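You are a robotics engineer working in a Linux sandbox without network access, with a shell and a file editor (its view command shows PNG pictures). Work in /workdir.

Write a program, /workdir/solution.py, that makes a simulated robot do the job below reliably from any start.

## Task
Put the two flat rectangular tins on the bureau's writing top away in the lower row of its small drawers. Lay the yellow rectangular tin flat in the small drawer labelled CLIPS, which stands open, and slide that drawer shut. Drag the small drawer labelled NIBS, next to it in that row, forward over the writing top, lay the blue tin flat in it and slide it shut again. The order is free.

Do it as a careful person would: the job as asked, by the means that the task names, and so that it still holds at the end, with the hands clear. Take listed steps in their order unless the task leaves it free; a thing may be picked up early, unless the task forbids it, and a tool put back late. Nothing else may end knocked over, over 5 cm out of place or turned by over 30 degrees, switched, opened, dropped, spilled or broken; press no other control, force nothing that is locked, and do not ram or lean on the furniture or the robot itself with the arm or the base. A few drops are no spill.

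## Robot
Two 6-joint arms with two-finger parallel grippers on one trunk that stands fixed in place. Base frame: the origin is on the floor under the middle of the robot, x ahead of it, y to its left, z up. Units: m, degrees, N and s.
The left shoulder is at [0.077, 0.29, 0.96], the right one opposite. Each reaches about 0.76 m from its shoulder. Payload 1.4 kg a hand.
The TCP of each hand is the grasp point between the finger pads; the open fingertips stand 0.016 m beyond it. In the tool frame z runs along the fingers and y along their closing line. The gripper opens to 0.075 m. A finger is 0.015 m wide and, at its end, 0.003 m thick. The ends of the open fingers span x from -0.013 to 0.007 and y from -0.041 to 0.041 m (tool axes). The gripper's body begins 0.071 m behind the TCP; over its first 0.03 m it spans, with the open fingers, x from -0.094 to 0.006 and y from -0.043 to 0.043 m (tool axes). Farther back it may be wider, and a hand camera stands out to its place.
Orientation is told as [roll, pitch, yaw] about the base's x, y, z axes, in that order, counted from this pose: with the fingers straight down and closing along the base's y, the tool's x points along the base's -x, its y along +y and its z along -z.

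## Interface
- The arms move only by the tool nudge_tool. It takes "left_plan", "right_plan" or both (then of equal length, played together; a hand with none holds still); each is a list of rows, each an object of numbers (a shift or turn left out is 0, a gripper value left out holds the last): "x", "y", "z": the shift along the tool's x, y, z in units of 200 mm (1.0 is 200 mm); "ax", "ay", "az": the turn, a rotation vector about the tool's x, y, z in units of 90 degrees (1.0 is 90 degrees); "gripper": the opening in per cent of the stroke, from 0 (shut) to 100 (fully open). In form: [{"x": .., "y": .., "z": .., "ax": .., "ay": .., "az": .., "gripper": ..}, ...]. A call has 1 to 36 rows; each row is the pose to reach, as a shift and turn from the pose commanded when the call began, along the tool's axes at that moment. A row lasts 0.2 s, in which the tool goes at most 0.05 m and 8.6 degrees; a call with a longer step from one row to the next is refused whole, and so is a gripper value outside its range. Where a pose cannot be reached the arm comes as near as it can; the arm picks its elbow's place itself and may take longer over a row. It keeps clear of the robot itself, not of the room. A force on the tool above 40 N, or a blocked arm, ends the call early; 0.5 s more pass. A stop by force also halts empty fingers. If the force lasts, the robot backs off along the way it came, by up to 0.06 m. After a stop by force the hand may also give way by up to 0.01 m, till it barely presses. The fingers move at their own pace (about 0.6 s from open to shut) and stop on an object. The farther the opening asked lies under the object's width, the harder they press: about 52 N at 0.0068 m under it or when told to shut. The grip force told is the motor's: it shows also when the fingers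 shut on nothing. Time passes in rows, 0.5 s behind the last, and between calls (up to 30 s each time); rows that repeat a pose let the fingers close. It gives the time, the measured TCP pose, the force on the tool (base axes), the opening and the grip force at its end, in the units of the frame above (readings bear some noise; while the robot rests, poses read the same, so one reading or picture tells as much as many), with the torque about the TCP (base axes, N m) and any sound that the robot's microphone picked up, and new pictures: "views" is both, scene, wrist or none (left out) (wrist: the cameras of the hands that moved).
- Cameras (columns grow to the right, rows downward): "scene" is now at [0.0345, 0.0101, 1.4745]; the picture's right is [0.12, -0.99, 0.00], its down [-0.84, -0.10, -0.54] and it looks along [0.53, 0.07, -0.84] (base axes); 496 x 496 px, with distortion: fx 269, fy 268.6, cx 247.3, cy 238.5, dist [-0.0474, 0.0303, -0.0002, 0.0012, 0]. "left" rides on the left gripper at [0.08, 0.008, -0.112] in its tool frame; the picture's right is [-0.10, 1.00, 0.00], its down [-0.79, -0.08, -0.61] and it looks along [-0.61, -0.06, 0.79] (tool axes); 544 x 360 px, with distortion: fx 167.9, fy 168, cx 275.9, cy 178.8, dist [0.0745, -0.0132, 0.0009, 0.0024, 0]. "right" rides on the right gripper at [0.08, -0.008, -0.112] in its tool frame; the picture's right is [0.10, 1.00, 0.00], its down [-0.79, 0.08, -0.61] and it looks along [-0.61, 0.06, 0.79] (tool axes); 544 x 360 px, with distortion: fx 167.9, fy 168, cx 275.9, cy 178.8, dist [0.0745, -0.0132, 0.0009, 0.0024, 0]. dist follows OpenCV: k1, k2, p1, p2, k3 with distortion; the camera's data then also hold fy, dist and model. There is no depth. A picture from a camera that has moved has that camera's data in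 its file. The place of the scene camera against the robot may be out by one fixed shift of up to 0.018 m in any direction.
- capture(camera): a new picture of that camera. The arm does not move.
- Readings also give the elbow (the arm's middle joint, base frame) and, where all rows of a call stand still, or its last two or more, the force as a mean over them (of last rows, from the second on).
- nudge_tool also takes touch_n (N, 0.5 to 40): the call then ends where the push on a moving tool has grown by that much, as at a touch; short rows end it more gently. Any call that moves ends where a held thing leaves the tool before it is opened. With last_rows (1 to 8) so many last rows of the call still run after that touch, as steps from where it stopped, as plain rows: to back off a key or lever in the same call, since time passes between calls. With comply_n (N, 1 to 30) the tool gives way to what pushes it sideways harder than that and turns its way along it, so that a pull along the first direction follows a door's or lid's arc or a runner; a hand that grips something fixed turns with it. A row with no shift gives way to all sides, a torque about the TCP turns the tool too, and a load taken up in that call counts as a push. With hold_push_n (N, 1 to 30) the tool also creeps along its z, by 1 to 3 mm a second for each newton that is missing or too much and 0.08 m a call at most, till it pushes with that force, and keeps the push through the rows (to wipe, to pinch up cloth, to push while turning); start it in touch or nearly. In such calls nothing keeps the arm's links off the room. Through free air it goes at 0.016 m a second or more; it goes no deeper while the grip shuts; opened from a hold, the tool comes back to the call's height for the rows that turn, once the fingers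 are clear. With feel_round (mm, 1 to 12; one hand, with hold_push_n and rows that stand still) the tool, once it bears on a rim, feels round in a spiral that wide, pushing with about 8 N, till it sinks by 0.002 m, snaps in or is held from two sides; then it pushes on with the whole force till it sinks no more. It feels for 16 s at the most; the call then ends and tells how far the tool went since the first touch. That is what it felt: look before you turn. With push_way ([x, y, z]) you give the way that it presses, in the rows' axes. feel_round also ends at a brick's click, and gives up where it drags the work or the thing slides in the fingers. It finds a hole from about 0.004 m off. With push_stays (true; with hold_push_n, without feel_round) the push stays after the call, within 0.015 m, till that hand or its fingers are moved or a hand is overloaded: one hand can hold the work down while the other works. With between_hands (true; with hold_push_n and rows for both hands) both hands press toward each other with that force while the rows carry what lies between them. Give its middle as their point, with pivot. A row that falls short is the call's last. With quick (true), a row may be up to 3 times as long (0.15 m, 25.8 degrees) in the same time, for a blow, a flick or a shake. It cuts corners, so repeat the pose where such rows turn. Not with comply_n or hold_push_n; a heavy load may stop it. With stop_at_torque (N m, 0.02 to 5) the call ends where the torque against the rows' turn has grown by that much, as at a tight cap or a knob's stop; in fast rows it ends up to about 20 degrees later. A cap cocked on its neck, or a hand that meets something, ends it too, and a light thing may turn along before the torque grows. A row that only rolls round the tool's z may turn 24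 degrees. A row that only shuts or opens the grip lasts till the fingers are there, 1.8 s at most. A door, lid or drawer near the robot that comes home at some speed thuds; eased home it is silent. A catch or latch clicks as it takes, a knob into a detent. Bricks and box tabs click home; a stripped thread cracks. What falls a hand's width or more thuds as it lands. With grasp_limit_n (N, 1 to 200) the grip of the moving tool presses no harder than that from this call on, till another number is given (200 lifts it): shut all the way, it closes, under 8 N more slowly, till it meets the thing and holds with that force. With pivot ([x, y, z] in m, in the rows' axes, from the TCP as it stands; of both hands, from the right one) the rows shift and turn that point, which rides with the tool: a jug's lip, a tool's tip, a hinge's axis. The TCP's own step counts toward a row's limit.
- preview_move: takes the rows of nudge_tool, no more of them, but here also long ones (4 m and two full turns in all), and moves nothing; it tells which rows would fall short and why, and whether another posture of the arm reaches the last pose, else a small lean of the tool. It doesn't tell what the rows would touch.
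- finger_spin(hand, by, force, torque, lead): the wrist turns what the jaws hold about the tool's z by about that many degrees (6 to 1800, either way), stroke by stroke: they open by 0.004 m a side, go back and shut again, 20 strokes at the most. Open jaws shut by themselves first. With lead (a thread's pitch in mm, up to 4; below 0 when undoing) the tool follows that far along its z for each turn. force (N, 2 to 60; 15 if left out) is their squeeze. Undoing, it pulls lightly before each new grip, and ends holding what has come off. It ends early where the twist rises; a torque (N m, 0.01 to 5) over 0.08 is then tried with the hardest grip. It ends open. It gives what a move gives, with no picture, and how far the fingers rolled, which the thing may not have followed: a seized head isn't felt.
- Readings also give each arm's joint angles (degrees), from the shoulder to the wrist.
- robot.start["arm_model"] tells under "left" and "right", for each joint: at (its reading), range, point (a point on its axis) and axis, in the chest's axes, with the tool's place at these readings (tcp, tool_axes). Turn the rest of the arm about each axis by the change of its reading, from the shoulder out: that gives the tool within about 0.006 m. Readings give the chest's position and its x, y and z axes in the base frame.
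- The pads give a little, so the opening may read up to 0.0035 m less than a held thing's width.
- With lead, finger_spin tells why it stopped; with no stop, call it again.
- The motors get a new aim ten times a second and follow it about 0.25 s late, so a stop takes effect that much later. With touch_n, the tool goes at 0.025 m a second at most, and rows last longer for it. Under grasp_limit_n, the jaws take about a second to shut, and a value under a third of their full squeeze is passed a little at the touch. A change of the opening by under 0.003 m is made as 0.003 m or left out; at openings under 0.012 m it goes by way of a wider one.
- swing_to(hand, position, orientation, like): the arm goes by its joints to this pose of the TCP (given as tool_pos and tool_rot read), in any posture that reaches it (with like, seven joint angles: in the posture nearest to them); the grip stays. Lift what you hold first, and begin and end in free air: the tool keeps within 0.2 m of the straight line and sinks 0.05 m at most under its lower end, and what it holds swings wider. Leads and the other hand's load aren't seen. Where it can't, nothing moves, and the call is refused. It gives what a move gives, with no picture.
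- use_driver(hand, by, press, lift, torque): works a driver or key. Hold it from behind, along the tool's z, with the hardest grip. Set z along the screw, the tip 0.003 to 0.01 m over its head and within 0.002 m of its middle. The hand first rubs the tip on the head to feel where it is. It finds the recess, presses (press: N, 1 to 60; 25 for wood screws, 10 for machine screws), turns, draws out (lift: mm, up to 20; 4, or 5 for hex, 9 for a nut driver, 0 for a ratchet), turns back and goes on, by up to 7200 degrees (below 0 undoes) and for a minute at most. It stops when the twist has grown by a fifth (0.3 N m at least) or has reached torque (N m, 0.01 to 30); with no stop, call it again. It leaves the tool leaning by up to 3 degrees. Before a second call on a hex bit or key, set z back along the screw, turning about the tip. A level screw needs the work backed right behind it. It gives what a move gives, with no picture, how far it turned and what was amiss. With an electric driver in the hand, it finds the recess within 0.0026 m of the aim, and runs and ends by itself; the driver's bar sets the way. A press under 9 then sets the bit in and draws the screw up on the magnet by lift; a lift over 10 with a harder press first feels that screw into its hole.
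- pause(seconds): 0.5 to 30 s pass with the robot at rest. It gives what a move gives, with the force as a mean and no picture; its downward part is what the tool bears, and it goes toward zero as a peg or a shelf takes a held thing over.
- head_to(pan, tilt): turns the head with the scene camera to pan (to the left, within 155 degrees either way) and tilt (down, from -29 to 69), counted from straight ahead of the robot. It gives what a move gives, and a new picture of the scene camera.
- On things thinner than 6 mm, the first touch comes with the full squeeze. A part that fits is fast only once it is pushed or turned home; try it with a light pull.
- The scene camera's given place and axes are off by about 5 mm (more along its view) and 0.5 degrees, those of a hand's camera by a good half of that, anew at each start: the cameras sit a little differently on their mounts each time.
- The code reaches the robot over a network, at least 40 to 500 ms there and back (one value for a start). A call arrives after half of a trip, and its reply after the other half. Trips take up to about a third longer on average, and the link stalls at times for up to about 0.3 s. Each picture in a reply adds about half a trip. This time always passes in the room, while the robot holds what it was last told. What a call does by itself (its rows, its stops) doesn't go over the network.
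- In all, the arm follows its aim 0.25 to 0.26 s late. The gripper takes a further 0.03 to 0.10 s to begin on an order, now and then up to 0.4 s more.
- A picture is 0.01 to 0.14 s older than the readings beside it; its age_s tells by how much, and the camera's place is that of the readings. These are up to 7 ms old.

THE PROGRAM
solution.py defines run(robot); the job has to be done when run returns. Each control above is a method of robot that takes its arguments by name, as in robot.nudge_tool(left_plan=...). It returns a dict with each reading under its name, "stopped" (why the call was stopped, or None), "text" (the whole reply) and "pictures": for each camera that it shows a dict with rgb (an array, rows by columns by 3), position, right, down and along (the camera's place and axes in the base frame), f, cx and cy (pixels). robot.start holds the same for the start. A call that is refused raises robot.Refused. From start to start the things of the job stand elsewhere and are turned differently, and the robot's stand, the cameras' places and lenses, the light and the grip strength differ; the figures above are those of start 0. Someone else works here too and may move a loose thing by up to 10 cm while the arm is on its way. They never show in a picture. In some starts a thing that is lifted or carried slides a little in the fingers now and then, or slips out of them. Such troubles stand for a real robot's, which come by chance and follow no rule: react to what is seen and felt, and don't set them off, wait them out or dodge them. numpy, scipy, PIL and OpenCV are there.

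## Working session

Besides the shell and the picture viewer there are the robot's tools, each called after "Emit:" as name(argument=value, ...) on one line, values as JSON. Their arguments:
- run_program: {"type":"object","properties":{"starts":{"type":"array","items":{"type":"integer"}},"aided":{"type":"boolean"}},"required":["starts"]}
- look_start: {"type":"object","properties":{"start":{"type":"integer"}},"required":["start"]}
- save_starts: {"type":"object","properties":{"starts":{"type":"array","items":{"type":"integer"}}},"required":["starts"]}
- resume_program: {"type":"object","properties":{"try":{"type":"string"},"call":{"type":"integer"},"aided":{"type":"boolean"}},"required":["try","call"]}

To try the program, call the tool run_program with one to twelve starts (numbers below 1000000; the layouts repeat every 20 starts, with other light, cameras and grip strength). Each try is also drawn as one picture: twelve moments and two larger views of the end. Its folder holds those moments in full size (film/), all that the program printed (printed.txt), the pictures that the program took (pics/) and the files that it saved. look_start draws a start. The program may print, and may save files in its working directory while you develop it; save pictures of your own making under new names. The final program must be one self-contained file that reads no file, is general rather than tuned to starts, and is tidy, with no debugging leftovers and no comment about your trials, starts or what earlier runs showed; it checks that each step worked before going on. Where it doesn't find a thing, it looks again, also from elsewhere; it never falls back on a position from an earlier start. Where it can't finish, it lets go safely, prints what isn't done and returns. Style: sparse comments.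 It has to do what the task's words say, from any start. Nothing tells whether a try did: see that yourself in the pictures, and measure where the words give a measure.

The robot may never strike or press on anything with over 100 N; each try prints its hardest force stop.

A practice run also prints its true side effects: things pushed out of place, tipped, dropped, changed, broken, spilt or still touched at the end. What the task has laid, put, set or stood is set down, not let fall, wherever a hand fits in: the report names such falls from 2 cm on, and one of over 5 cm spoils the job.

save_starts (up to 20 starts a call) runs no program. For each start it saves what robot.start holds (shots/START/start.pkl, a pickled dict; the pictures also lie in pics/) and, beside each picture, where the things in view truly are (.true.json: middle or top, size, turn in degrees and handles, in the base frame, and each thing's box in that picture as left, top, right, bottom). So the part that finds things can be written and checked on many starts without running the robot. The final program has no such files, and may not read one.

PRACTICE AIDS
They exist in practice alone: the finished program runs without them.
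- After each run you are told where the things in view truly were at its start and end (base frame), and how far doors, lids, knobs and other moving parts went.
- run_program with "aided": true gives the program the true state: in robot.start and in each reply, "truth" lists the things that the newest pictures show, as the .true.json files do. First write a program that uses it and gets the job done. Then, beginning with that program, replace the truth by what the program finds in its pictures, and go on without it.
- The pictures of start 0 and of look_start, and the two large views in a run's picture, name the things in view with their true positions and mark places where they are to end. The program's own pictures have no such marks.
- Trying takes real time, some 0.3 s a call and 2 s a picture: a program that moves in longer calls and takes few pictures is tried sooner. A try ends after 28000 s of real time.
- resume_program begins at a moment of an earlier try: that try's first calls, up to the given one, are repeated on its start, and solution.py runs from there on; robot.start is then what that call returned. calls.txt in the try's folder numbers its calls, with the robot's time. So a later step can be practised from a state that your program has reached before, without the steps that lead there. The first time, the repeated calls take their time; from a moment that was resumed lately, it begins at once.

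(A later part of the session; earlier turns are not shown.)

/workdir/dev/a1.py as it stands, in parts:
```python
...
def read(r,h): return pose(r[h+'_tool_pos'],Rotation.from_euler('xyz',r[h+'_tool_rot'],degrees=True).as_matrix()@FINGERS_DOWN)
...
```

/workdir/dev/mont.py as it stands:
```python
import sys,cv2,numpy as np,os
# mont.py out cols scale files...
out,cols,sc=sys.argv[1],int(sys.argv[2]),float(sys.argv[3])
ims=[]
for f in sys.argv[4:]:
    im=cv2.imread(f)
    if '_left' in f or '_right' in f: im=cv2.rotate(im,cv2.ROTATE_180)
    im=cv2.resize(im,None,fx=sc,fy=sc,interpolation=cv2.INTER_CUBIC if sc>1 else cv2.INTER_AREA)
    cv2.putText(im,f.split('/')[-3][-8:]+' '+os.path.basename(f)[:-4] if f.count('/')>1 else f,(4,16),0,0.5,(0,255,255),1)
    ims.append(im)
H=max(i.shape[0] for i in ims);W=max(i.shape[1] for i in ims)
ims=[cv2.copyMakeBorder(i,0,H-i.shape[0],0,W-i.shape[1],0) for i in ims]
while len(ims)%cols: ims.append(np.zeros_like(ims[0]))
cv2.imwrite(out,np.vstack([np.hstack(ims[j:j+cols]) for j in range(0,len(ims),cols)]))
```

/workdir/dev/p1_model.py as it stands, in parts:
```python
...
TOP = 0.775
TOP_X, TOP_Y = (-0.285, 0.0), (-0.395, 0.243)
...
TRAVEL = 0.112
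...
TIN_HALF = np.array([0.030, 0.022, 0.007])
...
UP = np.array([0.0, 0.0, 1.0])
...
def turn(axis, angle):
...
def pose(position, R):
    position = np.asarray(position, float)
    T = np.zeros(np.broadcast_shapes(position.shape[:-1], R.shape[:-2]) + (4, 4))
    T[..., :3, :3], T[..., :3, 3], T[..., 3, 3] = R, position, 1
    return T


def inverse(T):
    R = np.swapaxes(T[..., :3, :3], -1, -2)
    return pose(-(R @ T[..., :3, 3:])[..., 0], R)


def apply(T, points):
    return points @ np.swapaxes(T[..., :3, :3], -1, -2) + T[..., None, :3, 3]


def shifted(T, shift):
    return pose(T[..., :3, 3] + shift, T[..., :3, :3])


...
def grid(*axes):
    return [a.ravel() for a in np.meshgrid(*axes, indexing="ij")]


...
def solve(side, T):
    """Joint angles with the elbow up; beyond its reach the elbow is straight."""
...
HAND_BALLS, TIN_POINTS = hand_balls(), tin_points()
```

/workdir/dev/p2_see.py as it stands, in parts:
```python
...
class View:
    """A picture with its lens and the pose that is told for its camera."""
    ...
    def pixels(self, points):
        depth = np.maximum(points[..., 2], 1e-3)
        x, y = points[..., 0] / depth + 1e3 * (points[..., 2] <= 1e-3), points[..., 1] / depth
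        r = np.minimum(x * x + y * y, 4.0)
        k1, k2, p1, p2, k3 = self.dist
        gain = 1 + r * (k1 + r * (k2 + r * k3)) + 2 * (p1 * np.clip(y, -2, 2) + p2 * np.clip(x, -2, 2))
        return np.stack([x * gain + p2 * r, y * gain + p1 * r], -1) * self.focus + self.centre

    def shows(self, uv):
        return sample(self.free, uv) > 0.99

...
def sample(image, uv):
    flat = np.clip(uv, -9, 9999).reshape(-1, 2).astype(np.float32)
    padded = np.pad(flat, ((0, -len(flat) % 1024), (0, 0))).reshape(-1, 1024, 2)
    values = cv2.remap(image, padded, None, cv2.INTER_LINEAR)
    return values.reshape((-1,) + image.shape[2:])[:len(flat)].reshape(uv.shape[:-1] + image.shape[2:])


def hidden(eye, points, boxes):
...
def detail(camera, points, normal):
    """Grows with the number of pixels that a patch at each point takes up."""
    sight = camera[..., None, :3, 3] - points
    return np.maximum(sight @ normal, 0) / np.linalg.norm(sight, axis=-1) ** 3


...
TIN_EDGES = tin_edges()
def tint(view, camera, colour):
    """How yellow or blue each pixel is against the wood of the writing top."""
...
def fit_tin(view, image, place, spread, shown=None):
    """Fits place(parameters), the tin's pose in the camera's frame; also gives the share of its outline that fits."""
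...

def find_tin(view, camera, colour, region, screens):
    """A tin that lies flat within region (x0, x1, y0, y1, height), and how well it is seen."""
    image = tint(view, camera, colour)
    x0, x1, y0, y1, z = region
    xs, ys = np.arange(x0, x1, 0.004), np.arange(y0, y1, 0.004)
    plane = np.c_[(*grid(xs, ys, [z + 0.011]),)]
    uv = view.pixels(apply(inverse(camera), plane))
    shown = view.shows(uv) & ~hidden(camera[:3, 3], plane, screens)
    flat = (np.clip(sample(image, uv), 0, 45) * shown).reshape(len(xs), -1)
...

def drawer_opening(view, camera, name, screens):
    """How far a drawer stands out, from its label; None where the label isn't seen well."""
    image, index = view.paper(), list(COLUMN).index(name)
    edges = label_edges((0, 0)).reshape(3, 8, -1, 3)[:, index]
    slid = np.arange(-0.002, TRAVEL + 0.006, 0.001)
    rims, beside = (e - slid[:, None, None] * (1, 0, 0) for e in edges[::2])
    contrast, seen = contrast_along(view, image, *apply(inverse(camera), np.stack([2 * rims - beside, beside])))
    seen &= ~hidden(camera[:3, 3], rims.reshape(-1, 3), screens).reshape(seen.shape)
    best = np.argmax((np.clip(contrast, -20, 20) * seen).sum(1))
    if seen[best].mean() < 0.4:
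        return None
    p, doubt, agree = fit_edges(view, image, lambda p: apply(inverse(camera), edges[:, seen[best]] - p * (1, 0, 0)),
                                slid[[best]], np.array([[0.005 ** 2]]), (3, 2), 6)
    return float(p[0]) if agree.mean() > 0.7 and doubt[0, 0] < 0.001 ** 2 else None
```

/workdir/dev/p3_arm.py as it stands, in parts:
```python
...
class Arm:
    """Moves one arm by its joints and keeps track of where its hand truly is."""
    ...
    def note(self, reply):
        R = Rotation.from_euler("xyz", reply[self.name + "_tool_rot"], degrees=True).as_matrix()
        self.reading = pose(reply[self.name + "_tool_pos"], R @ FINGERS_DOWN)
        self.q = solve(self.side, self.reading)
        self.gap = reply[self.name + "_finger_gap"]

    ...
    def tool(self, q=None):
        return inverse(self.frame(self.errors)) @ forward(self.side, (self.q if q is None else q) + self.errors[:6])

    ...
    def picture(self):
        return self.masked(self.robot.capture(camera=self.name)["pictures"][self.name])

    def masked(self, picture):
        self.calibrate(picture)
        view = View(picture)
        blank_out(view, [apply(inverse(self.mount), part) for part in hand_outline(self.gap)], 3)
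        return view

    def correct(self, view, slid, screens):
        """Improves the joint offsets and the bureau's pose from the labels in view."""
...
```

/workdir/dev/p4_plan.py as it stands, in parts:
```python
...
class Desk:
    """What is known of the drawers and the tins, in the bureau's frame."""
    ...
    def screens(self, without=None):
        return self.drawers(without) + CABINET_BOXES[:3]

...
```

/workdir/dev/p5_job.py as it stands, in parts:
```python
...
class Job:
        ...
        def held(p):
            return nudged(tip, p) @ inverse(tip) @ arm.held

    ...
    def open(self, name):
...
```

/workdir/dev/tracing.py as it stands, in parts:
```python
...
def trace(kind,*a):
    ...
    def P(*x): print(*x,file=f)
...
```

```bash
cd /workdir/dev && cat p5_job.py build.py tracing.py
```

```text
from p4_plan import *  # BUILD-DROP


# ---------------------------------------------------------------- the job

class Setback(Failure):
    """A step went wrong in a way that a fresh look and another try may mend."""


class Job:
    def __init__(self, robot):
        self.robot = robot
        self.arms = [Arm(robot, "left"), Arm(robot, "right")]
        self.desk = Desk()
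        self.active = None
        self.sinks = {}

    # ------------------------------------------------------------ moving and looking

    def find_bureau(self):
        for arm in self.arms:
            arm.follow([PARKED], 0.03)
        pan = self.robot.start["head pan, tilt"][0]
        nearer = self.arms[0 if pan > 0 else 1]
        for count, swing in enumerate((0, 0, 0, -40, 40, -80, 80, -130, 130)):
            if count == 1:
                nearer.follow([PARKED + (60, 0, 0, 0, 0, 0)], 0.03)
            reply = self.robot.head_to(pan=float(np.clip(pan + swing, -150, 150)), tilt=35.0 if count == 2 else 48.0)
            bureau, labels = find_bureau(View(reply["pictures"]["scene"]))
            trace("bureau", bureau[:2, 3] * 1000, heading(bureau), labels)  # BUILD-DROP
            if labels >= 4:
                for arm in self.arms:
                    arm.bureau = bureau
                self.active = nearer if count else None
                return
        raise Failure("the bureau was not found")

    def move(self, arm, q, gap=None, without=None, step=0.025):
        """Takes an arm through free air to a joint pose, with the other one parked."""
        if self.active not in (None, arm):
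            self.move(self.active, PARKED, FULL_GAP)
        self.active = arm
        margin = 0.02 if arm.located else 0.04
        path = route(arm, self.desk, q, max(gap or 0, arm.gap), arm.held, without, margin)
        self.check(arm, arm.follow(path, step, gap))

    def check(self, arm, stopped):
        if arm.held is not None and arm.gap < arm.width - 0.007:
            arm.held = None
            raise Setback("the tin slipped out of the fingers")
        if stopped:
            raise Setback(stopped)

    def look(self, arm, carried=None):
        """Takes a picture and brings the hand's pose, the drawers and a carried tin up to date."""
        view, desk = arm.picture(), self.desk
        if carried:
            self.see_held(arm, view, carried)
        if arm.correct(view, list(desk.slid.values()), desk.screens()):
            for name in COLUMN:
                slid = drawer_opening(view, arm.tool() @ arm.mount, name, desk.screens(name))
                if slid is not None:
                    desk.slid[name] = float(np.clip(slid, 0, TRAVEL))
                view.openings[name] = slid
            trace("  drawers", view.openings)  # BUILD-DROP
        return view

    def see_held(self, arm, view, colour):
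        tip = pose((0, 0, 0.01), np.eye(3))

        def held(p):
            return nudged(tip, p) @ inverse(tip) @ arm.held

        image = tint(view, arm.tool() @ arm.mount, colour)
        p, fits, seen = fit_tin(view, image, lambda p: inverse(arm.mount) @ held(p), np.array([0.004, 0.001, 0.003, 7]))
        trace("  held", p * (1000, 1000, 1000, 1), round(fits, 2), round(seen, 2))  # BUILD-DROP
        if fits > 0.7 and seen > 0.3:
            arm.held = held(p)
        blank_out(view, [apply(inverse(arm.mount) @ arm.held, TIN_POINTS)], 3)

    def spot(self, arm, view, colour):
        tin, _ = find_tin(view, arm.tool() @ arm.mount, colour, (*TOP_X, *TOP_Y, TOP), self.desk.screens())
        trace("  spot", colour, None if tin is None else (tin[:3, 3] * 1000, round(heading(tin), 1)))  # BUILD-DROP
        if tin is not None:
            self.desk.tins[colour] = tin
        return tin

    def look_round(self, probes, normal, tries):
        """Yields pictures of the probes from one place after another."""
        middle = probes.mean(0)
        arms = sorted(self.arms, key=lambda arm: arm.distance(middle) - 0.06 * (arm is self.active))
        arms = [arm for arm in arms if arm is arms[0] or arm.distance(middle) < 0.72]
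        for count in range(tries):
            arm = arms[count // 2 % len(arms)]
            self.move(arm, lookout(arm, self.desk, probes, normal, 0.03 if arm.located else 0.06, count), FULL_GAP)
            view = self.look(arm)
            if arm.located:
                yield arm, view

    def survey(self, colour):
        """Looks for a tin on the writing top."""
        last = self.desk.tins.pop(colour, None)
        for centre, half in (((-0.2, 0.07), (0.06, 0.15)), ((-0.14, -0.05), (0.13, 0.28))):
            x, y = grid(*(np.linspace(c - h, c + h, 6) for c, h in zip(centre, half)))
            for arm, view in self.look_round(np.c_[x, y, 0 * x + TOP + 0.01], UP, 2):
                for other in self.loose:
                    self.spot(arm, view, other)
                if colour in self.desk.tins:
                    return True
        return False

    def ready(self, arm):
        """Lets an arm find its true pose before it works near anything."""
        for count in range(4):
            if arm.located:
                return
            x, y = grid((-0.2, -0.1), (0, 0.15))
            self.move(arm, lookout(arm, self.desk, np.c_[x, y, 0 * x + TOP], UP, 0.06, count), FULL_GAP)
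            self.look(arm)
        raise Failure("the %s hand does not see the drawers" % arm.name)

    # ------------------------------------------------------------ choosing grasps

    def sink(self, arm, name, side, tilt, along):
        """How far a tin held that way would be let sink in the drawer."""
        key = arm.name, name, side % 2, tilt, round(along, 4)
        if arm.distance((-0.05, COLUMN[name], FLOOR)) > 0.74:
            return np.inf
        if key not in self.sinks:
            bare = self.desk.changed(**{name: TRAVEL})
            bare.tins = {}
            self.sinks[key] = laying(arm, bare, name, inverse(grasp(side, tilt, along)), grip_width(side))[1]
        return self.sinks[key]

    def best_grasp(self, colour, name):
        """The least sink, with its arm and grasp, for a tin where it lies now."""
        desk, options = self.desk.changed(**{name: TRAVEL}), [(np.inf, None, None)]
        for arm in self.arms:
            found = grasps(arm, desk, colour, desk.tins[colour])
            for side in range(4):
                own = sorted((-along, tilt) for s, tilt, along, _ in found if s == side and 10 <= tilt <= 40)
                own = [(side, tilt, -along) for along, tilt in own if along == own[0][0]]
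                for grip in {own[0], own[len(own) // 2], own[-1]} if own else ():
                    options.append((self.sink(arm, name, *grip) + 0.003 * (side % 2), arm, grip))
        return min(options, key=lambda option: option[0])

    def best_place(self, colour, name):
        """The least sink after setting the tin down elsewhere, with the arm, grasp and place for that."""
        desk, tin = self.desk.changed(**{name: TRAVEL}), self.desk.tins[colour]
        x, y, yaw = grid(np.arange(-0.245, -0.16, 0.015), np.arange(-0.11, 0.2, 0.025), np.arange(-180, 180, 15.0))
        places = pose(np.c_[x, y, 0 * x + TOP + TIN_HALF[2]], turn(2, yaw))
        corners = apply(places, TIN_POINTS)
        free = box_distance(corners, desk.obstacles(colour)).min(1) > 0.025
        places = places[free & (corners[..., 0].min(1) > TOP_X[0] + 0.012) & (corners[..., 1].max(1) < TOP_Y[1] - 0.025)]
        value = np.full(len(places), np.inf)
        for arm in self.arms:
            for tilt in (10.0, 15.0, 20.0, 25.0, 30.0):
                sink = self.sink(arm, name, 0, tilt, FAR_END[0])
                for side in (0, 2):
                    better = np.flatnonzero(value > sink)
                    T = places[better] @ grasp(side, tilt, FAR_END[0])
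                    # The place has to do also if the tin ends up a little off.
                    easy = joint_room(arm.joints(T)) > 14
                    value[better[easy][grasp_room(arm, desk, colour, T[easy], side) > 0.012]] = sink
        places, value = places[value < 1], value[value < 1]
        way = travel(tin, places)
        options = [(np.inf, np.inf, None, None, None)]
        for arm in self.arms:
            found = grasps(arm, self.desk, colour, tin)
            for side in range(4):
                own = [(0.0001 * tilt + 0.15 * abs(along + 0.005) - 0.5 * min(room, 0.012), tilt, along)
                       for s, tilt, along, room in found if s == side]
                if own and len(places):
                    cost, tilt, along = min(own)
                    fits = grasp_room(arm, self.desk, colour, places @ grasp(side, tilt, along), side) > 0.008
                    total = np.where(fits, value + cost + 0.01 * way + 0.004 * (side % 2) + 0.002 * (arm is not self.active), np.inf)
                    best = np.argmin(total)
                    options.append((total[best], value[best] if fits[best] else np.inf, arm, (side, tilt, along), places[best]))
        return min(options, key=lambda option: option[0])[1:]

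    # ------------------------------------------------------------ tins

    def pick(self, arm, colour, grip):
        self.ready(arm)
        planned, gap = self.desk.tins[colour], open_width(grip[0])
        self.move(arm, arm.joints(backed(planned @ grasp(*grip), HOVER)), gap, colour)
        for height in (0.018, 0.0, None):
            view = self.look(arm)
            tin = self.spot(arm, view, colour)
            if tin is None and height == 0.018:
                del self.desk.tins[colour]
                raise Setback("the tin is no longer there")
            if tin is not None:
                tin = tin @ pose(np.zeros(3), turn(2, 180 * round((heading(planned) - heading(tin)) / 180)))
                if travel(tin, planned) > (0.025 if height == 0.018 else 0.012):
                    raise Setback("the tin lies elsewhere now")
                planned = tin
            if height is not None:
                q = arm.joints(backed(planned @ grasp(*grip), height))
                self.check(arm, arm.follow([q], 0.01))
                arm.settle(q)
        arm.grip(0)
        arm.width = grip_width(grip[0])
        trace("  gripped", arm.gap)  # BUILD-DROP
        if abs(arm.gap - arm.width + 0.001) > 0.005:
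            arm.grip(gap)
            raise Setback("the fingers did not close on the tin")
        held = inverse(arm.tool()) @ planned
        arm.held = inverse(grasp(*grip))
        arm.held[[0, 2], 3] = held[[0, 2], 3]
        del self.desk.tins[colour]
        self.check(arm, arm.follow([arm.joints(backed(arm.tool(), 0.022))], 0.01))
        self.look(arm, colour)

    def let_go(self, arm, gap):
        arm.grip(gap)
        arm.held = None

    def set_down(self, arm, colour, grip, place):
        T = place @ grasp(*grip)
        self.move(arm, arm.joints(backed(T, 0.022)), step=0.02)
        self.look(arm, colour)
        tin = T @ arm.held
        level = np.degrees(np.arctan2(np.cross(tin[:3, 2], UP) @ T[:3, 1], tin[2, 2]))
        T = nudged(T, np.array([0, 0, 0, -level]))
        lowest = apply(T, np.vstack([apply(arm.held, TIN_POINTS), finger_points(arm.width)]))[:, 2].min()
        T = shifted(T, (TOP - 0.001 - lowest) * UP)
        self.check(arm, arm.follow([arm.joints(T)], 0.008, free=False))
        self.desk.tins[colour] = place
        self.let_go(arm, open_width(grip[0]))
        self.check(arm, arm.follow([arm.joints(backed(T, HOVER))], 0.012))
        self.spot(arm, self.look(arm), colour)

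    def lay(self, arm, colour, name):
        planned = None
        for _ in range(3):
            if planned is not None and travel(planned, arm.held) < 0.004:
                break
            planned = arm.held
            goal, sink = laying(arm, self.desk, name, planned, arm.width)
            trace("laying", goal[:3, 3] * 1000, sink * 1000)  # BUILD-DROP
            if sink > 0.044:
                raise Setback("the tin cannot be brought low enough")
            above, middle = way_in(arm, self.desk, goal, planned, arm.width)
            self.move(arm, arm.joints(above), step=0.02)
            self.look(arm, colour)
        arm.settle(arm.joints(above), 0.002)
        for T in (middle, goal):
            self.check(arm, arm.follow([arm.joints(T)], 0.008, free=T is middle))
            if T is middle:
                self.look(arm, colour)
                arm.settle(arm.joints(T), 0.002)
        self.look(arm, colour)  # BUILD-DROP
        trace("release", (arm.tool() @ arm.held)[:3, 3] * 1000, apply(arm.tool() @ arm.held, TIN_POINTS)[:, 2].min() * 1000)  # BUILD-DROP
        self.let_go(arm, arm.gap + RELEASE)
        arm.follow(arm.joints(np.stack([middle, above])), 0.012)

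    def in_drawer(self, colour, name):
        x, y = grid(np.linspace(-0.07, -0.01, 5), COLUMN[name] + np.linspace(-0.035, 0.035, 5))
        region = (-0.095, 0.03, COLUMN[name] - 0.062, COLUMN[name] + 0.062, FLOOR)
        for arm, view in self.look_round(np.c_[x, y, 0 * x + FLOOR + 0.014], UP, 2):
            tin, seen = find_tin(view, arm.tool() @ arm.mount, colour, region, self.desk.screens())
            trace("  inside", None if tin is None else tin[:3, 3] * 1000, seen)  # BUILD-DROP
            if tin is not None:
                return True
        return False

    # ------------------------------------------------------------ drawers

    def best_hold(self, name, hold, spread, gap):
        arms = [arm for arm in self.arms if arm.distance((-0.02, COLUMN[name], KNOB_Z)) < 0.77]
        options = [(*handling(arm, self.desk, name, hold, spread, gap), arm) for arm in arms]
        trace("hold", [(o[0], round(o[1] * 1000), o[3].name) for o in options])  # BUILD-DROP
        return max(options, key=lambda option: option[2] + 0.002 * (option[3] is self.active), default=(None, -1, -1, None))

    def slide(self, arm, name, poses, start, end):
        for slid in np.linspace(start, end, 5)[1:]:
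            self.check(arm, arm.follow([arm.joints(poses(slid))], 0.008, free=False))

    def open(self, name):
        p, room, _, arm = self.best_hold(name, on_knob, (35, 10, 4), KNOB_GAP)
        if room < 0.001:
            raise Failure("the knob of %s is out of reach" % name)
        self.ready(arm)
        for back in (0.04, 0.02, 0):
            T = on_knob(name, self.desk.slid[name], p)
            q = arm.joints(shifted(T, -back * T[:3, 2]))
            if back == 0.04:
                self.move(arm, q, KNOB_GAP)
            else:
                self.check(arm, arm.follow([q], 0.008))
                arm.settle(q)
            self.look(arm)
        arm.grip(0, 45)
        trace("  knob", arm.gap)  # BUILD-DROP
        self.slide(arm, name, lambda slid: on_knob(name, slid, p), self.desk.slid[name], TRAVEL + 0.004)
        self.desk.slid[name] = TRAVEL
        self.look(arm)  # BUILD-DROP
        arm.grip(KNOB_GAP, 45)
        T = arm.tool()
        arm.follow([arm.joints(shifted(T, -0.035 * T[:3, 2]))], 0.012)
        self.look(arm)

    def shut(self, name):
        p, room, _, arm = self.best_hold(name, on_front, (0.04, 0.01, 10, 20, 25), 0)
        if room < 0.001:
            raise Failure("the front of %s is out of reach" % name)
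        self.ready(arm)
        self.move(arm, arm.joints(on_front(name, self.desk.slid[name] + 0.022, p)), 0.0)
        self.look(arm)
        self.slide(arm, name, lambda slid: on_front(name, slid, p), self.desk.slid[name] + 0.022, -0.003)
        self.desk.slid[name] = 0.0
        self.look(arm)  # BUILD-DROP
        arm.follow([arm.joints(on_front(name, 0.04, p))], 0.012)
        self.look(arm)

    # ------------------------------------------------------------ the whole

    def put_away(self, colour, name):
        moves = 0
        for _ in range(10):
            if colour not in self.desk.tins and not self.survey(colour):
                raise Failure("the %s tin was not found" % colour)
            sink, arm, grip = self.best_grasp(colour, name)
            corners = apply(self.desk.tins[colour], TIN_POINTS)
            is_open = self.desk.slid[name] > TRAVEL - 0.006
            blocks = not is_open and box_distance(corners, [(-0.15, 0, COLUMN[name] - 0.08, COLUMN[name] + 0.08, 0, 1)]).min() < 0.005
            trace("direct", colour, round(sink * 1000, 1), arm and arm.name, grip, blocks)  # BUILD-DROP
            if blocks or sink > 0.018 and moves < 2:
                better, mover, hold, place = self.best_place(colour, name)
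                trace("staged", round(better * 1000, 1), mover and mover.name, hold, place is not None and (place[:2, 3] * 1000, heading(place)))  # BUILD-DROP
                if better < (1 if blocks else sink - 0.003):
                    self.pick(mover, colour, hold)
                    self.set_down(mover, colour, hold, place)
                    moves += 1
                    continue
            if not is_open:
                self.open(name)
                continue
            self.pick(arm, colour, grip)
            self.lay(arm, colour, name)
            self.loose.remove(colour)
            self.in_drawer(colour, name)
            return

    def run(self):
        self.loose = ["yellow", "blue"]
        self.find_bureau()
        for colour, name in (("yellow", "CLIPS"), ("blue", "NIBS")):
            self.put_away(colour, name)
            self.shut(name)
        self.move(self.active, PARKED, FULL_GAP)


def run(robot):
    Job(robot).run()
import sys,re
final='final' in sys.argv
out=[]
for f in ('p1_model','p2_see','p3_arm','p4_plan','p5_job'):
    for l in open(f'/workdir/dev/{f}.py'):
        if 'BUILD-DROP' in l:
            if final or l.startswith('from p'): continue
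            if l.startswith('from tracing'):
                l=open('/workdir/dev/tracing.py').read().replace('ON=[False]','ON=[True]').replace('    import p1_model as m\n','')+'\n'
        out.append(l)
s=''.join(out)
s=re.sub(r'\n{4,}','\n\n\n',s)
open('/workdir/solution.py','w').write(s)
compile(s,'s','exec'); print(len(s.split('\n')),'lines')
import numpy as np,time
ON=[False]; LOG=[]
def trace(kind,*a):
    if not ON[0]: return
    import p1_model as m
    np.set_printoptions(suppress=True,linewidth=220,precision=1)
    f=open('trace.txt','a')
    def P(*x): print(*x,file=f)
    if kind=='send':
        arm,r=a; arm.reply=r
        if r['stopped']: P('  STOP',r['stopped'][:150])
        t=[l for l in r['text'].split('\n') if 'sound' in l.lower() or 'heard' in l.lower() or 'fell short' in l]
        if t: P('  TEXT',t)
    elif kind=='follow':
        arm,q,way=a; r=arm.reply
        P('  %s t%.0f'%(arm.name[0],r['clock']),'at',arm.tool()[:3,3]*1000,'err',(arm.tool()-arm.tool(q))[:3,3]*1000,'q',arm.q.round(),'dq',arm.q-q,''.join('-0+'[int(w)+1] for w in way),'F',r[arm.name+'_contact_force'],'gap',arm.gap)
    elif kind=='correct':
        arm,e,n,seen=a; old=arm.errors; T=arm.tool(); arm.errors=e; T2=arm.tool(); arm.errors=old
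        P('  fix %d/%d'%(n,seen),'moves tip by',(T2-T)[:3,3]*1000)
    else: P(kind,*a)
    f.close()
```

```bash
cd /workdir && python3 dev/mont.py /tmp/m.png 2 1.5 runs/007_start0/pics/007_left.png runs/007_start0/pics/010_left.png; cat runs/007_start0/printed.txt | tail -30; cat runs/007_start0/pics/010_left.json
```

```text
Traceback (most recent call last):
  File "solution.py", line 1283, in run
    Job(robot).run()
    ~~~~~~~~~~~~~~^^
  File "solution.py", line 1277, in run
    self.put_away(colour, name)
    ~~~~~~~~~~~~~^^^^^^^^^^^^^^
  File "solution.py", line 1260, in put_away
    self.pick(mover, colour, hold)
    ~~~~~~~~~^^^^^^^^^^^^^^^^^^^^^
  File "solution.py", line 1119, in pick
    raise Setback("the tin is no longer there")
<run_path>.Setback: the tin is no longer there
{"position": [0.425, -0.0515, 0.844], "right": [-0.3118, 0.9473, 0.0723], "down": [0.2012, -0.0085, 0.9795], "along": [0.9286, 0.3199, -0.188], "f": 167.9, "cx": 275.9, "cy": 178.8, "fy": 168.0, "dist": [0.0745, -0.0132, 0.0009, 0.0024, 0], "model": "radial", "age_s": 0.082}
```

View /tmp/m.png

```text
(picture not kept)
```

```bash
cd /workdir/dev && cat mont.py; cat b1.py | head -40; cat a7.py | head -60; ls
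```

```text
import sys,cv2,numpy as np,os
# mont.py out cols scale files...
out,cols,sc=sys.argv[1],int(sys.argv[2]),float(sys.argv[3])
ims=[]
for f in sys.argv[4:]:
    im=cv2.imread(f)
    if '_left' in f or '_right' in f: im=cv2.rotate(im,cv2.ROTATE_180)
    im=cv2.resize(im,None,fx=sc,fy=sc,interpolation=cv2.INTER_CUBIC if sc>1 else cv2.INTER_AREA)
    cv2.putText(im,f.split('/')[-3][-8:]+' '+os.path.basename(f)[:-4] if f.count('/')>1 else f,(4,16),0,0.5,(0,255,255),1)
    ims.append(im)
H=max(i.shape[0] for i in ims);W=max(i.shape[1] for i in ims)
ims=[cv2.copyMakeBorder(i,0,H-i.shape[0],0,W-i.shape[1],0) for i in ims]
while len(ims)%cols: ims.append(np.zeros_like(ims[0]))
cv2.imwrite(out,np.vstack([np.hstack(ims[j:j+cols]) for j in range(0,len(ims),cols)]))
import pickle,time,geo,sys
from p4_plan import *
np.set_printoptions(suppress=True,linewidth=200,precision=1)
Ls=geo.layouts()
class R: pass
def setup(s):
    rb=R(); rb.start=pickle.load(open(f'../shots/{s}/start.pkl','rb')); L=Ls[s]
    A=[Arm(rb,h) for h in('left','right')]
    for a in A: a.bureau=pose(L['O'],L['Rb']); a.q=PARKED
    d=Desk(); d.tins={c:pose(L['tins'][c[0]][0],turn(2,L['tins'][c[0]][1]+90)) for c in('yellow','blue')}
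    return A,d
def desc(T): 
    z=T[:3,2]; return f'{T[:3,3]*1000} tilt {np.degrees(np.arccos(-z[2])):.0f} yaw {np.degrees(np.arctan2(z[1],z[0])):.0f} slope {np.degrees(np.arcsin(T[2,1])):.0f}'
if __name__=='__main__':
  for s in (0,2,12,15,5,11,1,7,8,19):
    A,d=setup(s); d.tins={}
    for name,dd in(('CLIPS',d),('NIBS',d.changed(CLIPS=0,NIBS=TRAVEL))):
        for a in A:
            t=time.time(); r=[laying(a,dd,name,inverse(grasp(0,phi,FAR_END[0])),.044) for phi in(5,10,15,20,30,40)]; f=np.array([x[1] for x in r])
            if not np.isfinite(f.min()): continue
            T=r[f.argmin()][0]; held=inverse(grasp(0,(5,10,15,20,30,40)[f.argmin()],FAR_END[0])); W=way_in(a,dd,T,held,.044)
            Q=resample(a.joints(np.concatenate([W,T[None]])),np.linspace(0,2,30))
            print(s,name,a.name[0],f*1000,desc(T),'j3 %.0f'%a.joints(T)[2],'in %.1f'%(1000*clearance(a,Q,dd,.054,held,may_rest=True).min()),'%.1fs'%(time.time()-t))
import pickle,time,geo,sys
from p3_arm import *
import tracing
np.set_printoptions(suppress=True,linewidth=200,precision=1)
Ls=geo.layouts()
class R: pass
for s in (0,1,8,11,12,19):
    i,log=pickle.load(open(f'../runs/006_start{s}/log.pkl','rb')); L=Ls[s]; rb=R(); rb.start=log[0]
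    B=find_bureau(View([r for r in log if 'scene' in r['pictures']][-1]['pictures']['scene']))[0]
    A={h:Arm(rb,h) for h in('left','right')}
    for a in A.values(): a.bureau=B
    print(s,[round(a.mount_fit,2) for a in A.values()])
    for r in log[1:]:
        h=r.get('hand')
        if h is None or h not in r['pictures'] or 'scene' in r['pictures']: continue
        a=A[h]; a.note(r); rb.capture=lambda camera:r; t=time.time(); v=a.picture(); T=a.tool()
        scr=drawer_boxes('CLIPS',TRAVEL)[:3]
        ok=a.correct(v,(TRAVEL,0),scr); C=a.tool()@a.mount
        o=f'  {h[0]} {int(ok)} {(a.tool()-T)[:3,3]*1000}'.ljust(26)
        for n in COLUMN:
            d=drawer_opening(v,C,n,[] if n=='CLIPS' else scr); o+=' %6s'%('-' if d is None else round(d*1000,1))
        for c in('yellow','blue'):
            T,w=find_tin(v,C,c,(-.285,0,-.395,.243,TOP),scr+[knob_box(.15,KNOB_Z,TRAVEL)]); p,yaw=L['tins'][c[0]]
            o+=(' | - ' if T is None else f' | {w:.2f} {(T[:2,3]-p[:2])*1000} {(heading(T)-yaw)%180-90:.1f}').ljust(30)
        print(o,'%.1fs'%(time.time()-t))
__pycache__
a1.py
a10.py
a2.py
a3.py
a4.py
a5.py
a6.py
a7.py
a8.py
a9.py
b1.py
build.py
cams.pkl
f1.py
f2.py
g1.py
g2.py
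g3.py
g4.py
geo.py
k1.py
k2.py
loc.pkl
mont.py
p1_model.py
p2_see.py
p3_arm.py
p4_plan.py
p5_job.py
t1.py
tracing.py
u.py
```

```bash
cd /workdir/dev && cat > c1.py <<'E'
import json,pickle,cv2,geo
from p5_job import *
np.set_printoptions(suppress=True,linewidth=200,precision=1)
def load(f):
    d=json.load(open(f[:-4]+'.json')); d['rgb']=cv2.imread(f)[...,::-1].copy(); return d
class R: pass
rb=R(); rb.start=pickle.load(open('../shots/0/start.pkl','rb'))
a=Arm(rb,'left'); a.bureau=pose((.7657,-.0663,0),turn(2,.13))
d=Desk()
for f,gap in(('007',.075),('010',.066)):
    pic=load(f'../runs/007_start0/pics/{f}_left.png')
    a.reading=View(pic).T@inverse(a.told_mount); a.q=solve(1,a.reading); a.gap=gap
    v=a.masked(pic); print(a.correct(v,[TRAVEL,0],d.screens())); C=a.tool()@a.mount
    print(C[:3,3]*1000,find_tin(v,C,'yellow',(*TOP_X,*TOP_Y,TOP),d.screens()))
im=tint(v,C,'yellow')
T=pose((-.1633,.0715,.782),turn(2,20.8))
print(fit_tin(v,im,lambda p:inverse(C)@T@pose(p*(1,1,0),turn(2,p[...,2])),np.array([.005,.005,6])))
o=np.ascontiguousarray(pic['rgb'][...,::-1]); k=4
o=cv2.resize(o,None,fx=k,fy=k,interpolation=cv2.INTER_CUBIC)
t=cv2.resize(np.clip(im*3+60,0,255).astype(np.uint8)*(v.free>0),None,fx=k,fy=k)[...,None].repeat(3,2)
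for u in v.pixels(apply(inverse(C)@T,TIN_EDGES[0])): 
    for x in (o,t): cv2.circle(x,tuple(((u+.5)*k).astype(int)),1,(0,0,255),-1)
cv2.imwrite('/tmp/m.png',np.hstack([x[100*k:220*k,200*k:350*k][::-1,::-1] for x in(o,t)]))
E
python3 c1.py
```

```text
True
[-342.9  125.3 1058.9] (array([[ 0.9, -0.4,  0. , -0.2],
       [ 0.4,  0.9,  0. ,  0.1],
       [ 0. ,  0. ,  1. ,  0.8],
       [ 0. ,  0. ,  0. ,  1. ]]), np.float64(0.868421052631579))
True
[-342.4   12.8  841.6] (None, 0.0)
(array([-0.,  0.,  2.]), np.float64(0.7368421052631579), np.float64(1.0))
```

View /tmp/m.png

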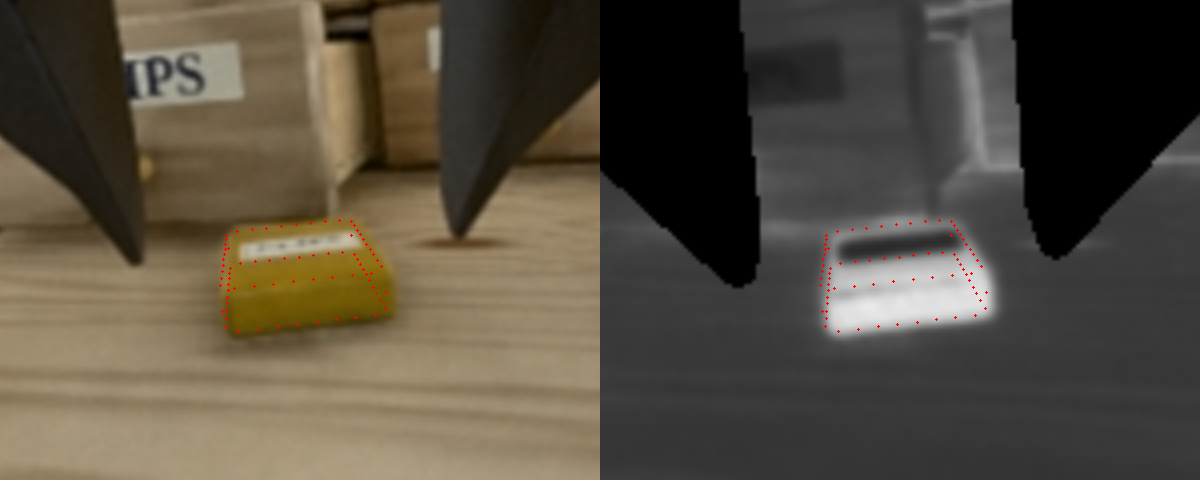

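```bash
cd /workdir/dev && python3 - <<'E'
s=open('p2_see.py').read()
a=s.index('def find_tin('); b=s.index('def drawer_opening')
new='''def lying_tin(view, image, camera, guess, spread, screens):
    """The pose of a tin that lies flat near guess, and how well it is seen there."""
    def lying(p):
        return shifted(guess, p * (1, 1, 0)) @ pose(np.zeros(3), turn(2, p[..., 2]))

    p, _, _ = fit_tin(view, image, lambda p: inverse(camera) @ lying(p), np.array(spread))
    shown = ~hidden(camera[:3, 3], apply(lying(p), TIN_EDGES[0] * (1.1, 1.1, 1) + 0.001 * UP), screens)
    q, fits, seen = fit_tin(view, image, lambda q: inverse(camera) @ lying(p + q), np.array([0.003, 0.003, 6]), shown)
    tin = lying(p + q)
    uv = view.pixels(apply(inverse(camera) @ tin, TIN_POINTS * 0.85))
    coloured = (sample(image, uv) > 22)[view.shows(uv)].sum() > 10
    return tin, fits * seen * (coloured and fits > 0.65 and detail(camera, tin[None, :3, 3], UP)[0] > 2.5)


def find_tin(view, camera, colour, region, screens, guess=None):
    """A tin that lies flat within region (x0, x1, y0, y1, height), or None."""
    image = tint(view, camera, colour)
    found = [(None, 0.35)]
    if guess is not None:
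        found.append(lying_tin(view, image, camera, guess, (0.005, 0.005, 6), screens))
        if found[-1][1] > 0.6:
            return found[-1][0]
    x0, x1, y0, y1, z = region
    xs, ys = np.arange(x0, x1, 0.004), np.arange(y0, y1, 0.004)
    plane = np.c_[(*grid(xs, ys, [z + 0.011]),)]
    uv = view.pixels(apply(inverse(camera), plane))
    shown = view.shows(uv) & ~hidden(camera[:3, 3], plane, screens)
    flat = (np.clip(sample(image, uv), 0, 45) * shown).reshape(len(xs), -1)
    heat = (cv2.GaussianBlur(flat, (0, 0), 3.5) - 0.7 * cv2.GaussianBlur(flat, (0, 0), 10)).ravel()
    while heat.max() > 5 and len(found) < 6:
        middle = np.append(plane[heat.argmax(), :2], z + TIN_HALF[2])
        heat[np.linalg.norm(plane - middle, axis=1) < 0.04] = 0
        found.append(lying_tin(view, image, camera, pose(middle, np.eye(3)), (0.011, 0.011, 60), screens))
    trace("    found", colour, [round(float(f[1]), 2) for f in found[1:]])  # BUILD-DROP
    return max(found, key=lambda entry: entry[1])[0]


'''
open('p2_see.py','w').write(s[:a]+new+s[b:])
s=open('p5_job.py').read()
s=s.replace('''        tin, _ = find_tin(view, arm.tool() @ arm.mount, colour, (*TOP_X, *TOP_Y, TOP), self.desk.screens())
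''','''        region = (*TOP_X, *TOP_Y, TOP)
        tin = find_tin(view, arm.tool() @ arm.mount, colour, region, self.desk.screens(), self.desk.tins.get(colour))
''')
s=s.replace('''            tin, seen = find_tin(view, arm.tool() @ arm.mount, colour, region, self.desk.screens())
            trace("  inside", None if tin is None else tin[:3, 3] * 1000, seen)  # BUILD-DROP''','''            tin = find_tin(view, arm.tool() @ arm.mount, colour, region, self.desk.screens())
            trace("  inside", None if tin is None else tin[:3, 3] * 1000)  # BUILD-DROP''')
s=s.replace('''            trace("  drawers", view.openings)  # BUILD-DROP
''','''            trace("  drawers", {k: v and round(v * 1000, 1) for k, v in view.openings.items()})  # BUILD-DROP
        trace("look", arm, desk)  # BUILD-DROP
''')
open('p5_job.py','w').write(s)
s=open('p3_arm.py').read()
s=s.replace('''        return self.masked(self.robot.capture(camera=self.name)["pictures"][self.name])
''','''        reply = self.robot.capture(camera=self.name)
        self.note(reply)
        trace("capture", self, reply)  # BUILD-DROP
        return self.masked(reply["pictures"][self.name])
''')
open('p3_arm.py','w').write(s)
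s=open('tracing.py').read()
s=s.replace("    else: P(kind,*a)","""    elif kind=='capture':
        arm,r=a; arm.shot=r; arm.before=(arm.errors.copy(),arm.doubt.copy(),None if arm.held is None else arm.held.copy())
    elif kind=='look':
        import pickle
        arm,desk=a; LOG.append(1); n=len(LOG)
        P('  look',n,'t%.1f'%arm.shot['clock'],'at',arm.tool()[:3,3]*1000)
        pickle.dump(dict(arm={k:v for k,v in arm.__dict__.items() if k not in('robot','lens','reply')},slid=dict(desk.slid),tins=dict(desk.tins)),open('look%02d.pkl'%n,'wb'))
    else: P(kind,*a)""")
open('tracing.py','w').write(s)
E
python3 build.py
```

```text
1302 lines
```

Emit:
run_program(starts=[0])

```text
start 0: the program crashed; ended at 17 s after 5 calls; force stops 0; side effects: none; picture: runs/008_start0/film.png
truly, at the start (base frame, m): paper clip tin middle [0.601, 0.007, 0.782], turned -70.0 degrees; clips drawer middle [0.708, 0.086, 0.812], slid to 0.112 (shut 0.0, open 0.112); nibs drawer middle [0.82, -0.064, 0.812], slid to 0.0 (shut 0.0, open 0.112); nib tin middle [0.603, -0.123, 0.782], turned 127.0 degrees; polishing block middle [0.541, -0.33, 0.792], turned -80.0 degrees
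truly, at the end (base frame, m): paper clip tin middle [0.601, 0.007, 0.782], turned -70.0 degrees; clips drawer middle [0.708, 0.086, 0.812], slid to 0.112 (shut 0.0, open 0.112); nibs drawer middle [0.82, -0.064, 0.812], slid to 0.0 (shut 0.0, open 0.112); nib tin middle [0.603, -0.123, 0.782], turned 127.0 degrees; bills drawer middle [0.82, 0.086, 0.897], slid to 0.0 (shut 0.0, open 0.112); receipts drawer middle [0.82, -0.064, 0.897], slid to 0.0 (shut 0.0, open 0.112); polishing block middle [0.541, -0.33, 0.792], turned -80.0 degrees; cakes tin middle [0.853, 0.054, 1.051], turned -94.0 degrees; soups tin middle [0.85, -0.072, 1.051], turned -85.0 degrees; left cookbook cupboard door middle [0.754, 0.012, 1.287], turned to 0.0 degrees (shut 0.0, open 100.0); recipes drawer middle [0.82, -0.214, 0.897], slid to 0.0 (shut 0.0, open 0.112); jams tin middle [0.851, -0.208, 1.051], turned -92.0 degrees; top bureau drawer middle [0.657, -0.14, 0.648], slid to 0.0 (shut 0.0, open 0.304); sealing wax drawer middle [0.82, -0.214, 0.812], slid to 0.0 (shut 0.0, open 0.112); beeswax tin middle [0.696, -0.33, 0.787], turned -90.0 degrees; mocha cup middle [0.836, -0.043, 1.307], turned -141.0 degrees
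truly, parts that move: clips drawer slides from 0 (shut) to 112 (open) mm: 112 at the start, 112 to 112 on the way, 112 at the end; nibs drawer slides from 0 (shut) to 112 (open) mm: 0 at the start, 0 to 0 on the way, 0 at the end; bills drawer slides from 0 (shut) to 112 (open) mm: 0 at the start, 0 to 0 on the way, 0 at the end; receipts drawer slides from 0 (shut) to 112 (open) mm: 0 at the start, 0 to 0 on the way, 0 at the end; left cookbook cupboard door turns from 0 (shut) to 100 (open) degrees: 0 at the start, 0 to 0 on the way, 0 at the end; recipes drawer slides from 0 (shut) to 112 (open) mm: 0 at the start, 0 to 0 on the way, 0 at the end; top bureau drawer slides from 0 (shut) to 304 (open) mm: 0 at the start, 0 to 0 on the way, 0 at the end; sealing wax drawer slides from 0 (shut) to 112 (open) mm: 0 at the start, 0 to 0 on the way, 0 at the end
Traceback (most recent call last):
  File "solution.py", line 1301, in run
    Job(robot).run()
    ~~~~~~~~~~~~~~^^
  File "solution.py", line 1295, in run
    self.put_away(colour, name)
    ~~~~~~~~~~~~~^^^^^^^^^^^^^^
  File "solution.py", line 1267, in put_away
    if colour not in self.desk.tins and not self.survey(colour):
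                                            ~~~~~~~~~~~^^^^^^^^
  File "solution.py", line 1050, in survey
    for arm, view in self.look_round(np.c_[x, y, 0 * x + TOP + 0.01], UP, 2):
                     ~~~~~~~~~~~~~~~^^^^^^^^^^^^^^^^^^^^^^^^^^^^^^^^^^^^^^^^
  File "solution.py", line 1041, in look_round
    view = self.look(arm)
  File "solution.py", line 999, in look
    view, desk = arm.picture(), self.desk
                 ~~~~~~~~~~~^^
  File "solution.py", line 666, in picture
    self.note(reply)
    ~~~~~~~~~^^^^^^^
  File "solution.py", line 585, in note
    R = Rotation.from_euler("xyz", reply[self.name + "_tool_rot"], degrees=True).as_matrix()
                                   ~~~~~^^^^^^^^^^^^^^^^^^^^^^^^^
KeyError: 'left_tool_rot'
```

```bash
cd /workdir/dev && python3 - <<'E'
s=open('p3_arm.py').read()
s=s.replace('''        self.note(reply)
        trace("capture"''','''        trace("capture"''')
open('p3_arm.py','w').write(s)
s=open('tracing.py').read()
s=s.replace("'t%.1f'%arm.shot['clock'],","")
open('tracing.py','w').write(s)
E
python3 build.py
```

```text
1301 lines
```

Emit:
run_program(starts=[0])

```text
start 0: the program crashed; ended at 30 s after 10 calls; force stops 0; side effects: none; picture: runs/009_start0/film.png
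truly, at the start (base frame, m): paper clip tin middle [0.601, 0.007, 0.782], turned -70.0 degrees; clips drawer middle [0.708, 0.086, 0.812], slid to 0.112 (shut 0.0, open 0.112); nibs drawer middle [0.82, -0.064, 0.812], slid to 0.0 (shut 0.0, open 0.112); nib tin middle [0.603, -0.123, 0.782], turned 127.0 degrees; polishing block middle [0.541, -0.33, 0.792], turned -80.0 degrees
truly, at the end (base frame, m): paper clip tin middle [0.601, 0.007, 0.782], turned -70.0 degrees; pigeon clips top [0.74, 0.086, 0.794], turned 0.0 degrees; clips drawer middle [0.708, 0.086, 0.812], slid to 0.112 (shut 0.0, open 0.112); nibs drawer middle [0.82, -0.064, 0.812], slid to 0.0 (shut 0.0, open 0.112); nib tin middle [0.603, -0.123, 0.782], turned 127.0 degrees; top bureau drawer middle [0.657, -0.14, 0.648], slid to 0.0 (shut 0.0, open 0.304); receipts drawer middle [0.82, -0.064, 0.897], slid to 0.0 (shut 0.0, open 0.112); bills drawer middle [0.82, 0.086, 0.897], slid to 0.0 (shut 0.0, open 0.112); polishing block middle [0.541, -0.33, 0.792], turned -80.0 degrees; sealing wax drawer middle [0.82, -0.214, 0.812], slid to 0.0 (shut 0.0, open 0.112); recipes drawer middle [0.82, -0.214, 0.897], slid to 0.0 (shut 0.0, open 0.112); beeswax tin middle [0.696, -0.33, 0.787], turned -90.0 degrees; soups tin middle [0.85, -0.072, 1.051], turned -85.0 degrees; cakes tin middle [0.853, 0.054, 1.051], turned -94.0 degrees; middle bureau drawer middle [0.654, -0.14, 0.454], slid to 0.0 (shut 0.0, open 0.304); jams tin middle [0.851, -0.208, 1.051], turned -92.0 degrees
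truly, parts that move: clips drawer slides from 0 (shut) to 112 (open) mm: 112 at the start, 112 to 112 on the way, 112 at the end; nibs drawer slides from 0 (shut) to 112 (open) mm: 0 at the start, 0 to 0 on the way, 0 at the end; bills drawer slides from 0 (shut) to 112 (open) mm: 0 at the start, 0 to 0 on the way, 0 at the end; receipts drawer slides from 0 (shut) to 112 (open) mm: 0 at the start, 0 to 0 on the way, 0 at the end; left cookbook cupboard door turns from 0 (shut) to 100 (open) degrees: 0 at the start, 0 to 0 on the way, 0 at the end; recipes drawer slides from 0 (shut) to 112 (open) mm: 0 at the start, 0 to 0 on the way, 0 at the end; top bureau drawer slides from 0 (shut) to 304 (open) mm: 0 at the start, 0 to 0 on the way, 0 at the end; sealing wax drawer slides from 0 (shut) to 112 (open) mm: 0 at the start, 0 to 0 on the way, 0 at the end
Traceback (most recent call last):
  File "solution.py", line 1300, in run
    Job(robot).run()
    ~~~~~~~~~~~~~~^^
  File "solution.py", line 1294, in run
    self.put_away(colour, name)
    ~~~~~~~~~~~~~^^^^^^^^^^^^^^
  File "solution.py", line 1277, in put_away
    self.pick(mover, colour, hold)
    ~~~~~~~~~^^^^^^^^^^^^^^^^^^^^^
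  File "solution.py", line 1140, in pick
    raise Setback("the tin lies elsewhere now")
<run_path>.Setback: the tin lies elsewhere now
```

```bash
cd /workdir && cat runs/009_start0/trace.txt; ls runs/009_start0 runs/009_start0/pics; python3 dev/mont.py /tmp/m.png 2 1.5 $(ls runs/009_start0/pics/*left.png | tail -2)
```

```text
  l t4 at [ 328.2  301.8 1028.1] err [-0.5  1.8  1.3] q [ -0. -45. 140.  25.  90.  -0.] dq [-0.2 -0.4  0.1 -0.1  0.3 -0. ] --+-+- F [1.0, -0.8, 1.3] gap 0.075
  r t7 at [ 327.3 -302.2 1027.8] err [-1.4 -2.2  1. ] q [ -0. -45. 140.  25.  90.   0.] dq [-0.3 -0.4 -0.   0.4  0.3  0. ] --+-+- F [1.2, 1.7, 2.0] gap 0.075
bureau [765.7 -66.2] 0.1349836760229714 8
  l t16 at [-232.3   80.6  998.4] err [-0.8  1.3  0.8] q [22. 48. 41. 59. 67. 39.] dq [-0.1 -1.1  2.  -1.2 -0.   0. ] ++-+-+ F [-3.5, 1.2, -2.0] gap 0.075
  fix 157/159 moves tip by [ 1.3 -3.2  0. ]
  drawers {'CLIPS': 111.8, 'NIBS': None}
  look 1 at [-231.    77.4  998.4]
    found yellow [0.0, 0.0, 0.92, 0.92, 0.0]
  spot yellow (array([-163.6,   71.8,  782. ]), np.float64(21.0))
    found blue [0.87, 0.87, 0.0]
  spot blue (array([-160. ,  -59.3,  782. ]), np.float64(-141.9))
direct yellow inf None None False
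staged 23.4 left (0, np.float64(45.0), np.float64(-0.007000000000000001)) (array([-230.,  190.]), np.float64(0.0))
  l t23 at [-216.4   52.9  821. ] err [ -3.1   0.3 -11.3] q [ 39.  65.  45.  46. 126.  54.] dq [ 0.   1.2 -0.3  0.4 -0.6 -0. ] +++-++ F [-0.9, 1.8, 0.7] gap 0.066
  fix 62/64 moves tip by [-1.3  0.2 -2.5]
  drawers {'CLIPS': None, 'NIBS': None}
  look 2 at [-217.7   53.1  818.5]
  spot yellow (array([-164.3,   72. ,  782. ]), np.float64(22.8))
  l t26 at [-192.6   57.4  818.2] err [ 0.6 -2.5  7.9] q [ 37.  71.  36.  49. 127.  54.] dq [ 0.2 -0.1 -1.5  1.2  0.2  0.2] -+-+++ F [-4.5, 1.7, -1.1] gap 0.066
  l t29 at [-193.    60.1  809.3] err [ 0.2  0.2 -0.9] q [ 37.  71.  38.  47. 126.  54.] dq [-0.1 -0.2  0.6 -0.5 -0.2 -0.1] -++--- F [-2.1, 0.1, 1.5] gap 0.066
  fix 57/60 moves tip by [-1.3 -2.7  0.5]
  drawers {'CLIPS': None, 'NIBS': None}
  look 3 at [-194.3   57.4  809.8]
  spot yellow (array([-166.1,   69.5,  782. ]), np.float64(18.7))
runs/009_start0:
calls.txt
film
film.png
look01.pkl
look02.pkl
look03.pkl
pics
printed.txt
solution.py
trace.txt

runs/009_start0/pics:
000_left.json
000_left.png
000_right.json
000_right.png
000_scene.json
000_scene.png
004_scene.json
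004_scene.png
007_left.json
007_left.png
010_left.json
010_left.png
014_left.json
014_left.png
```

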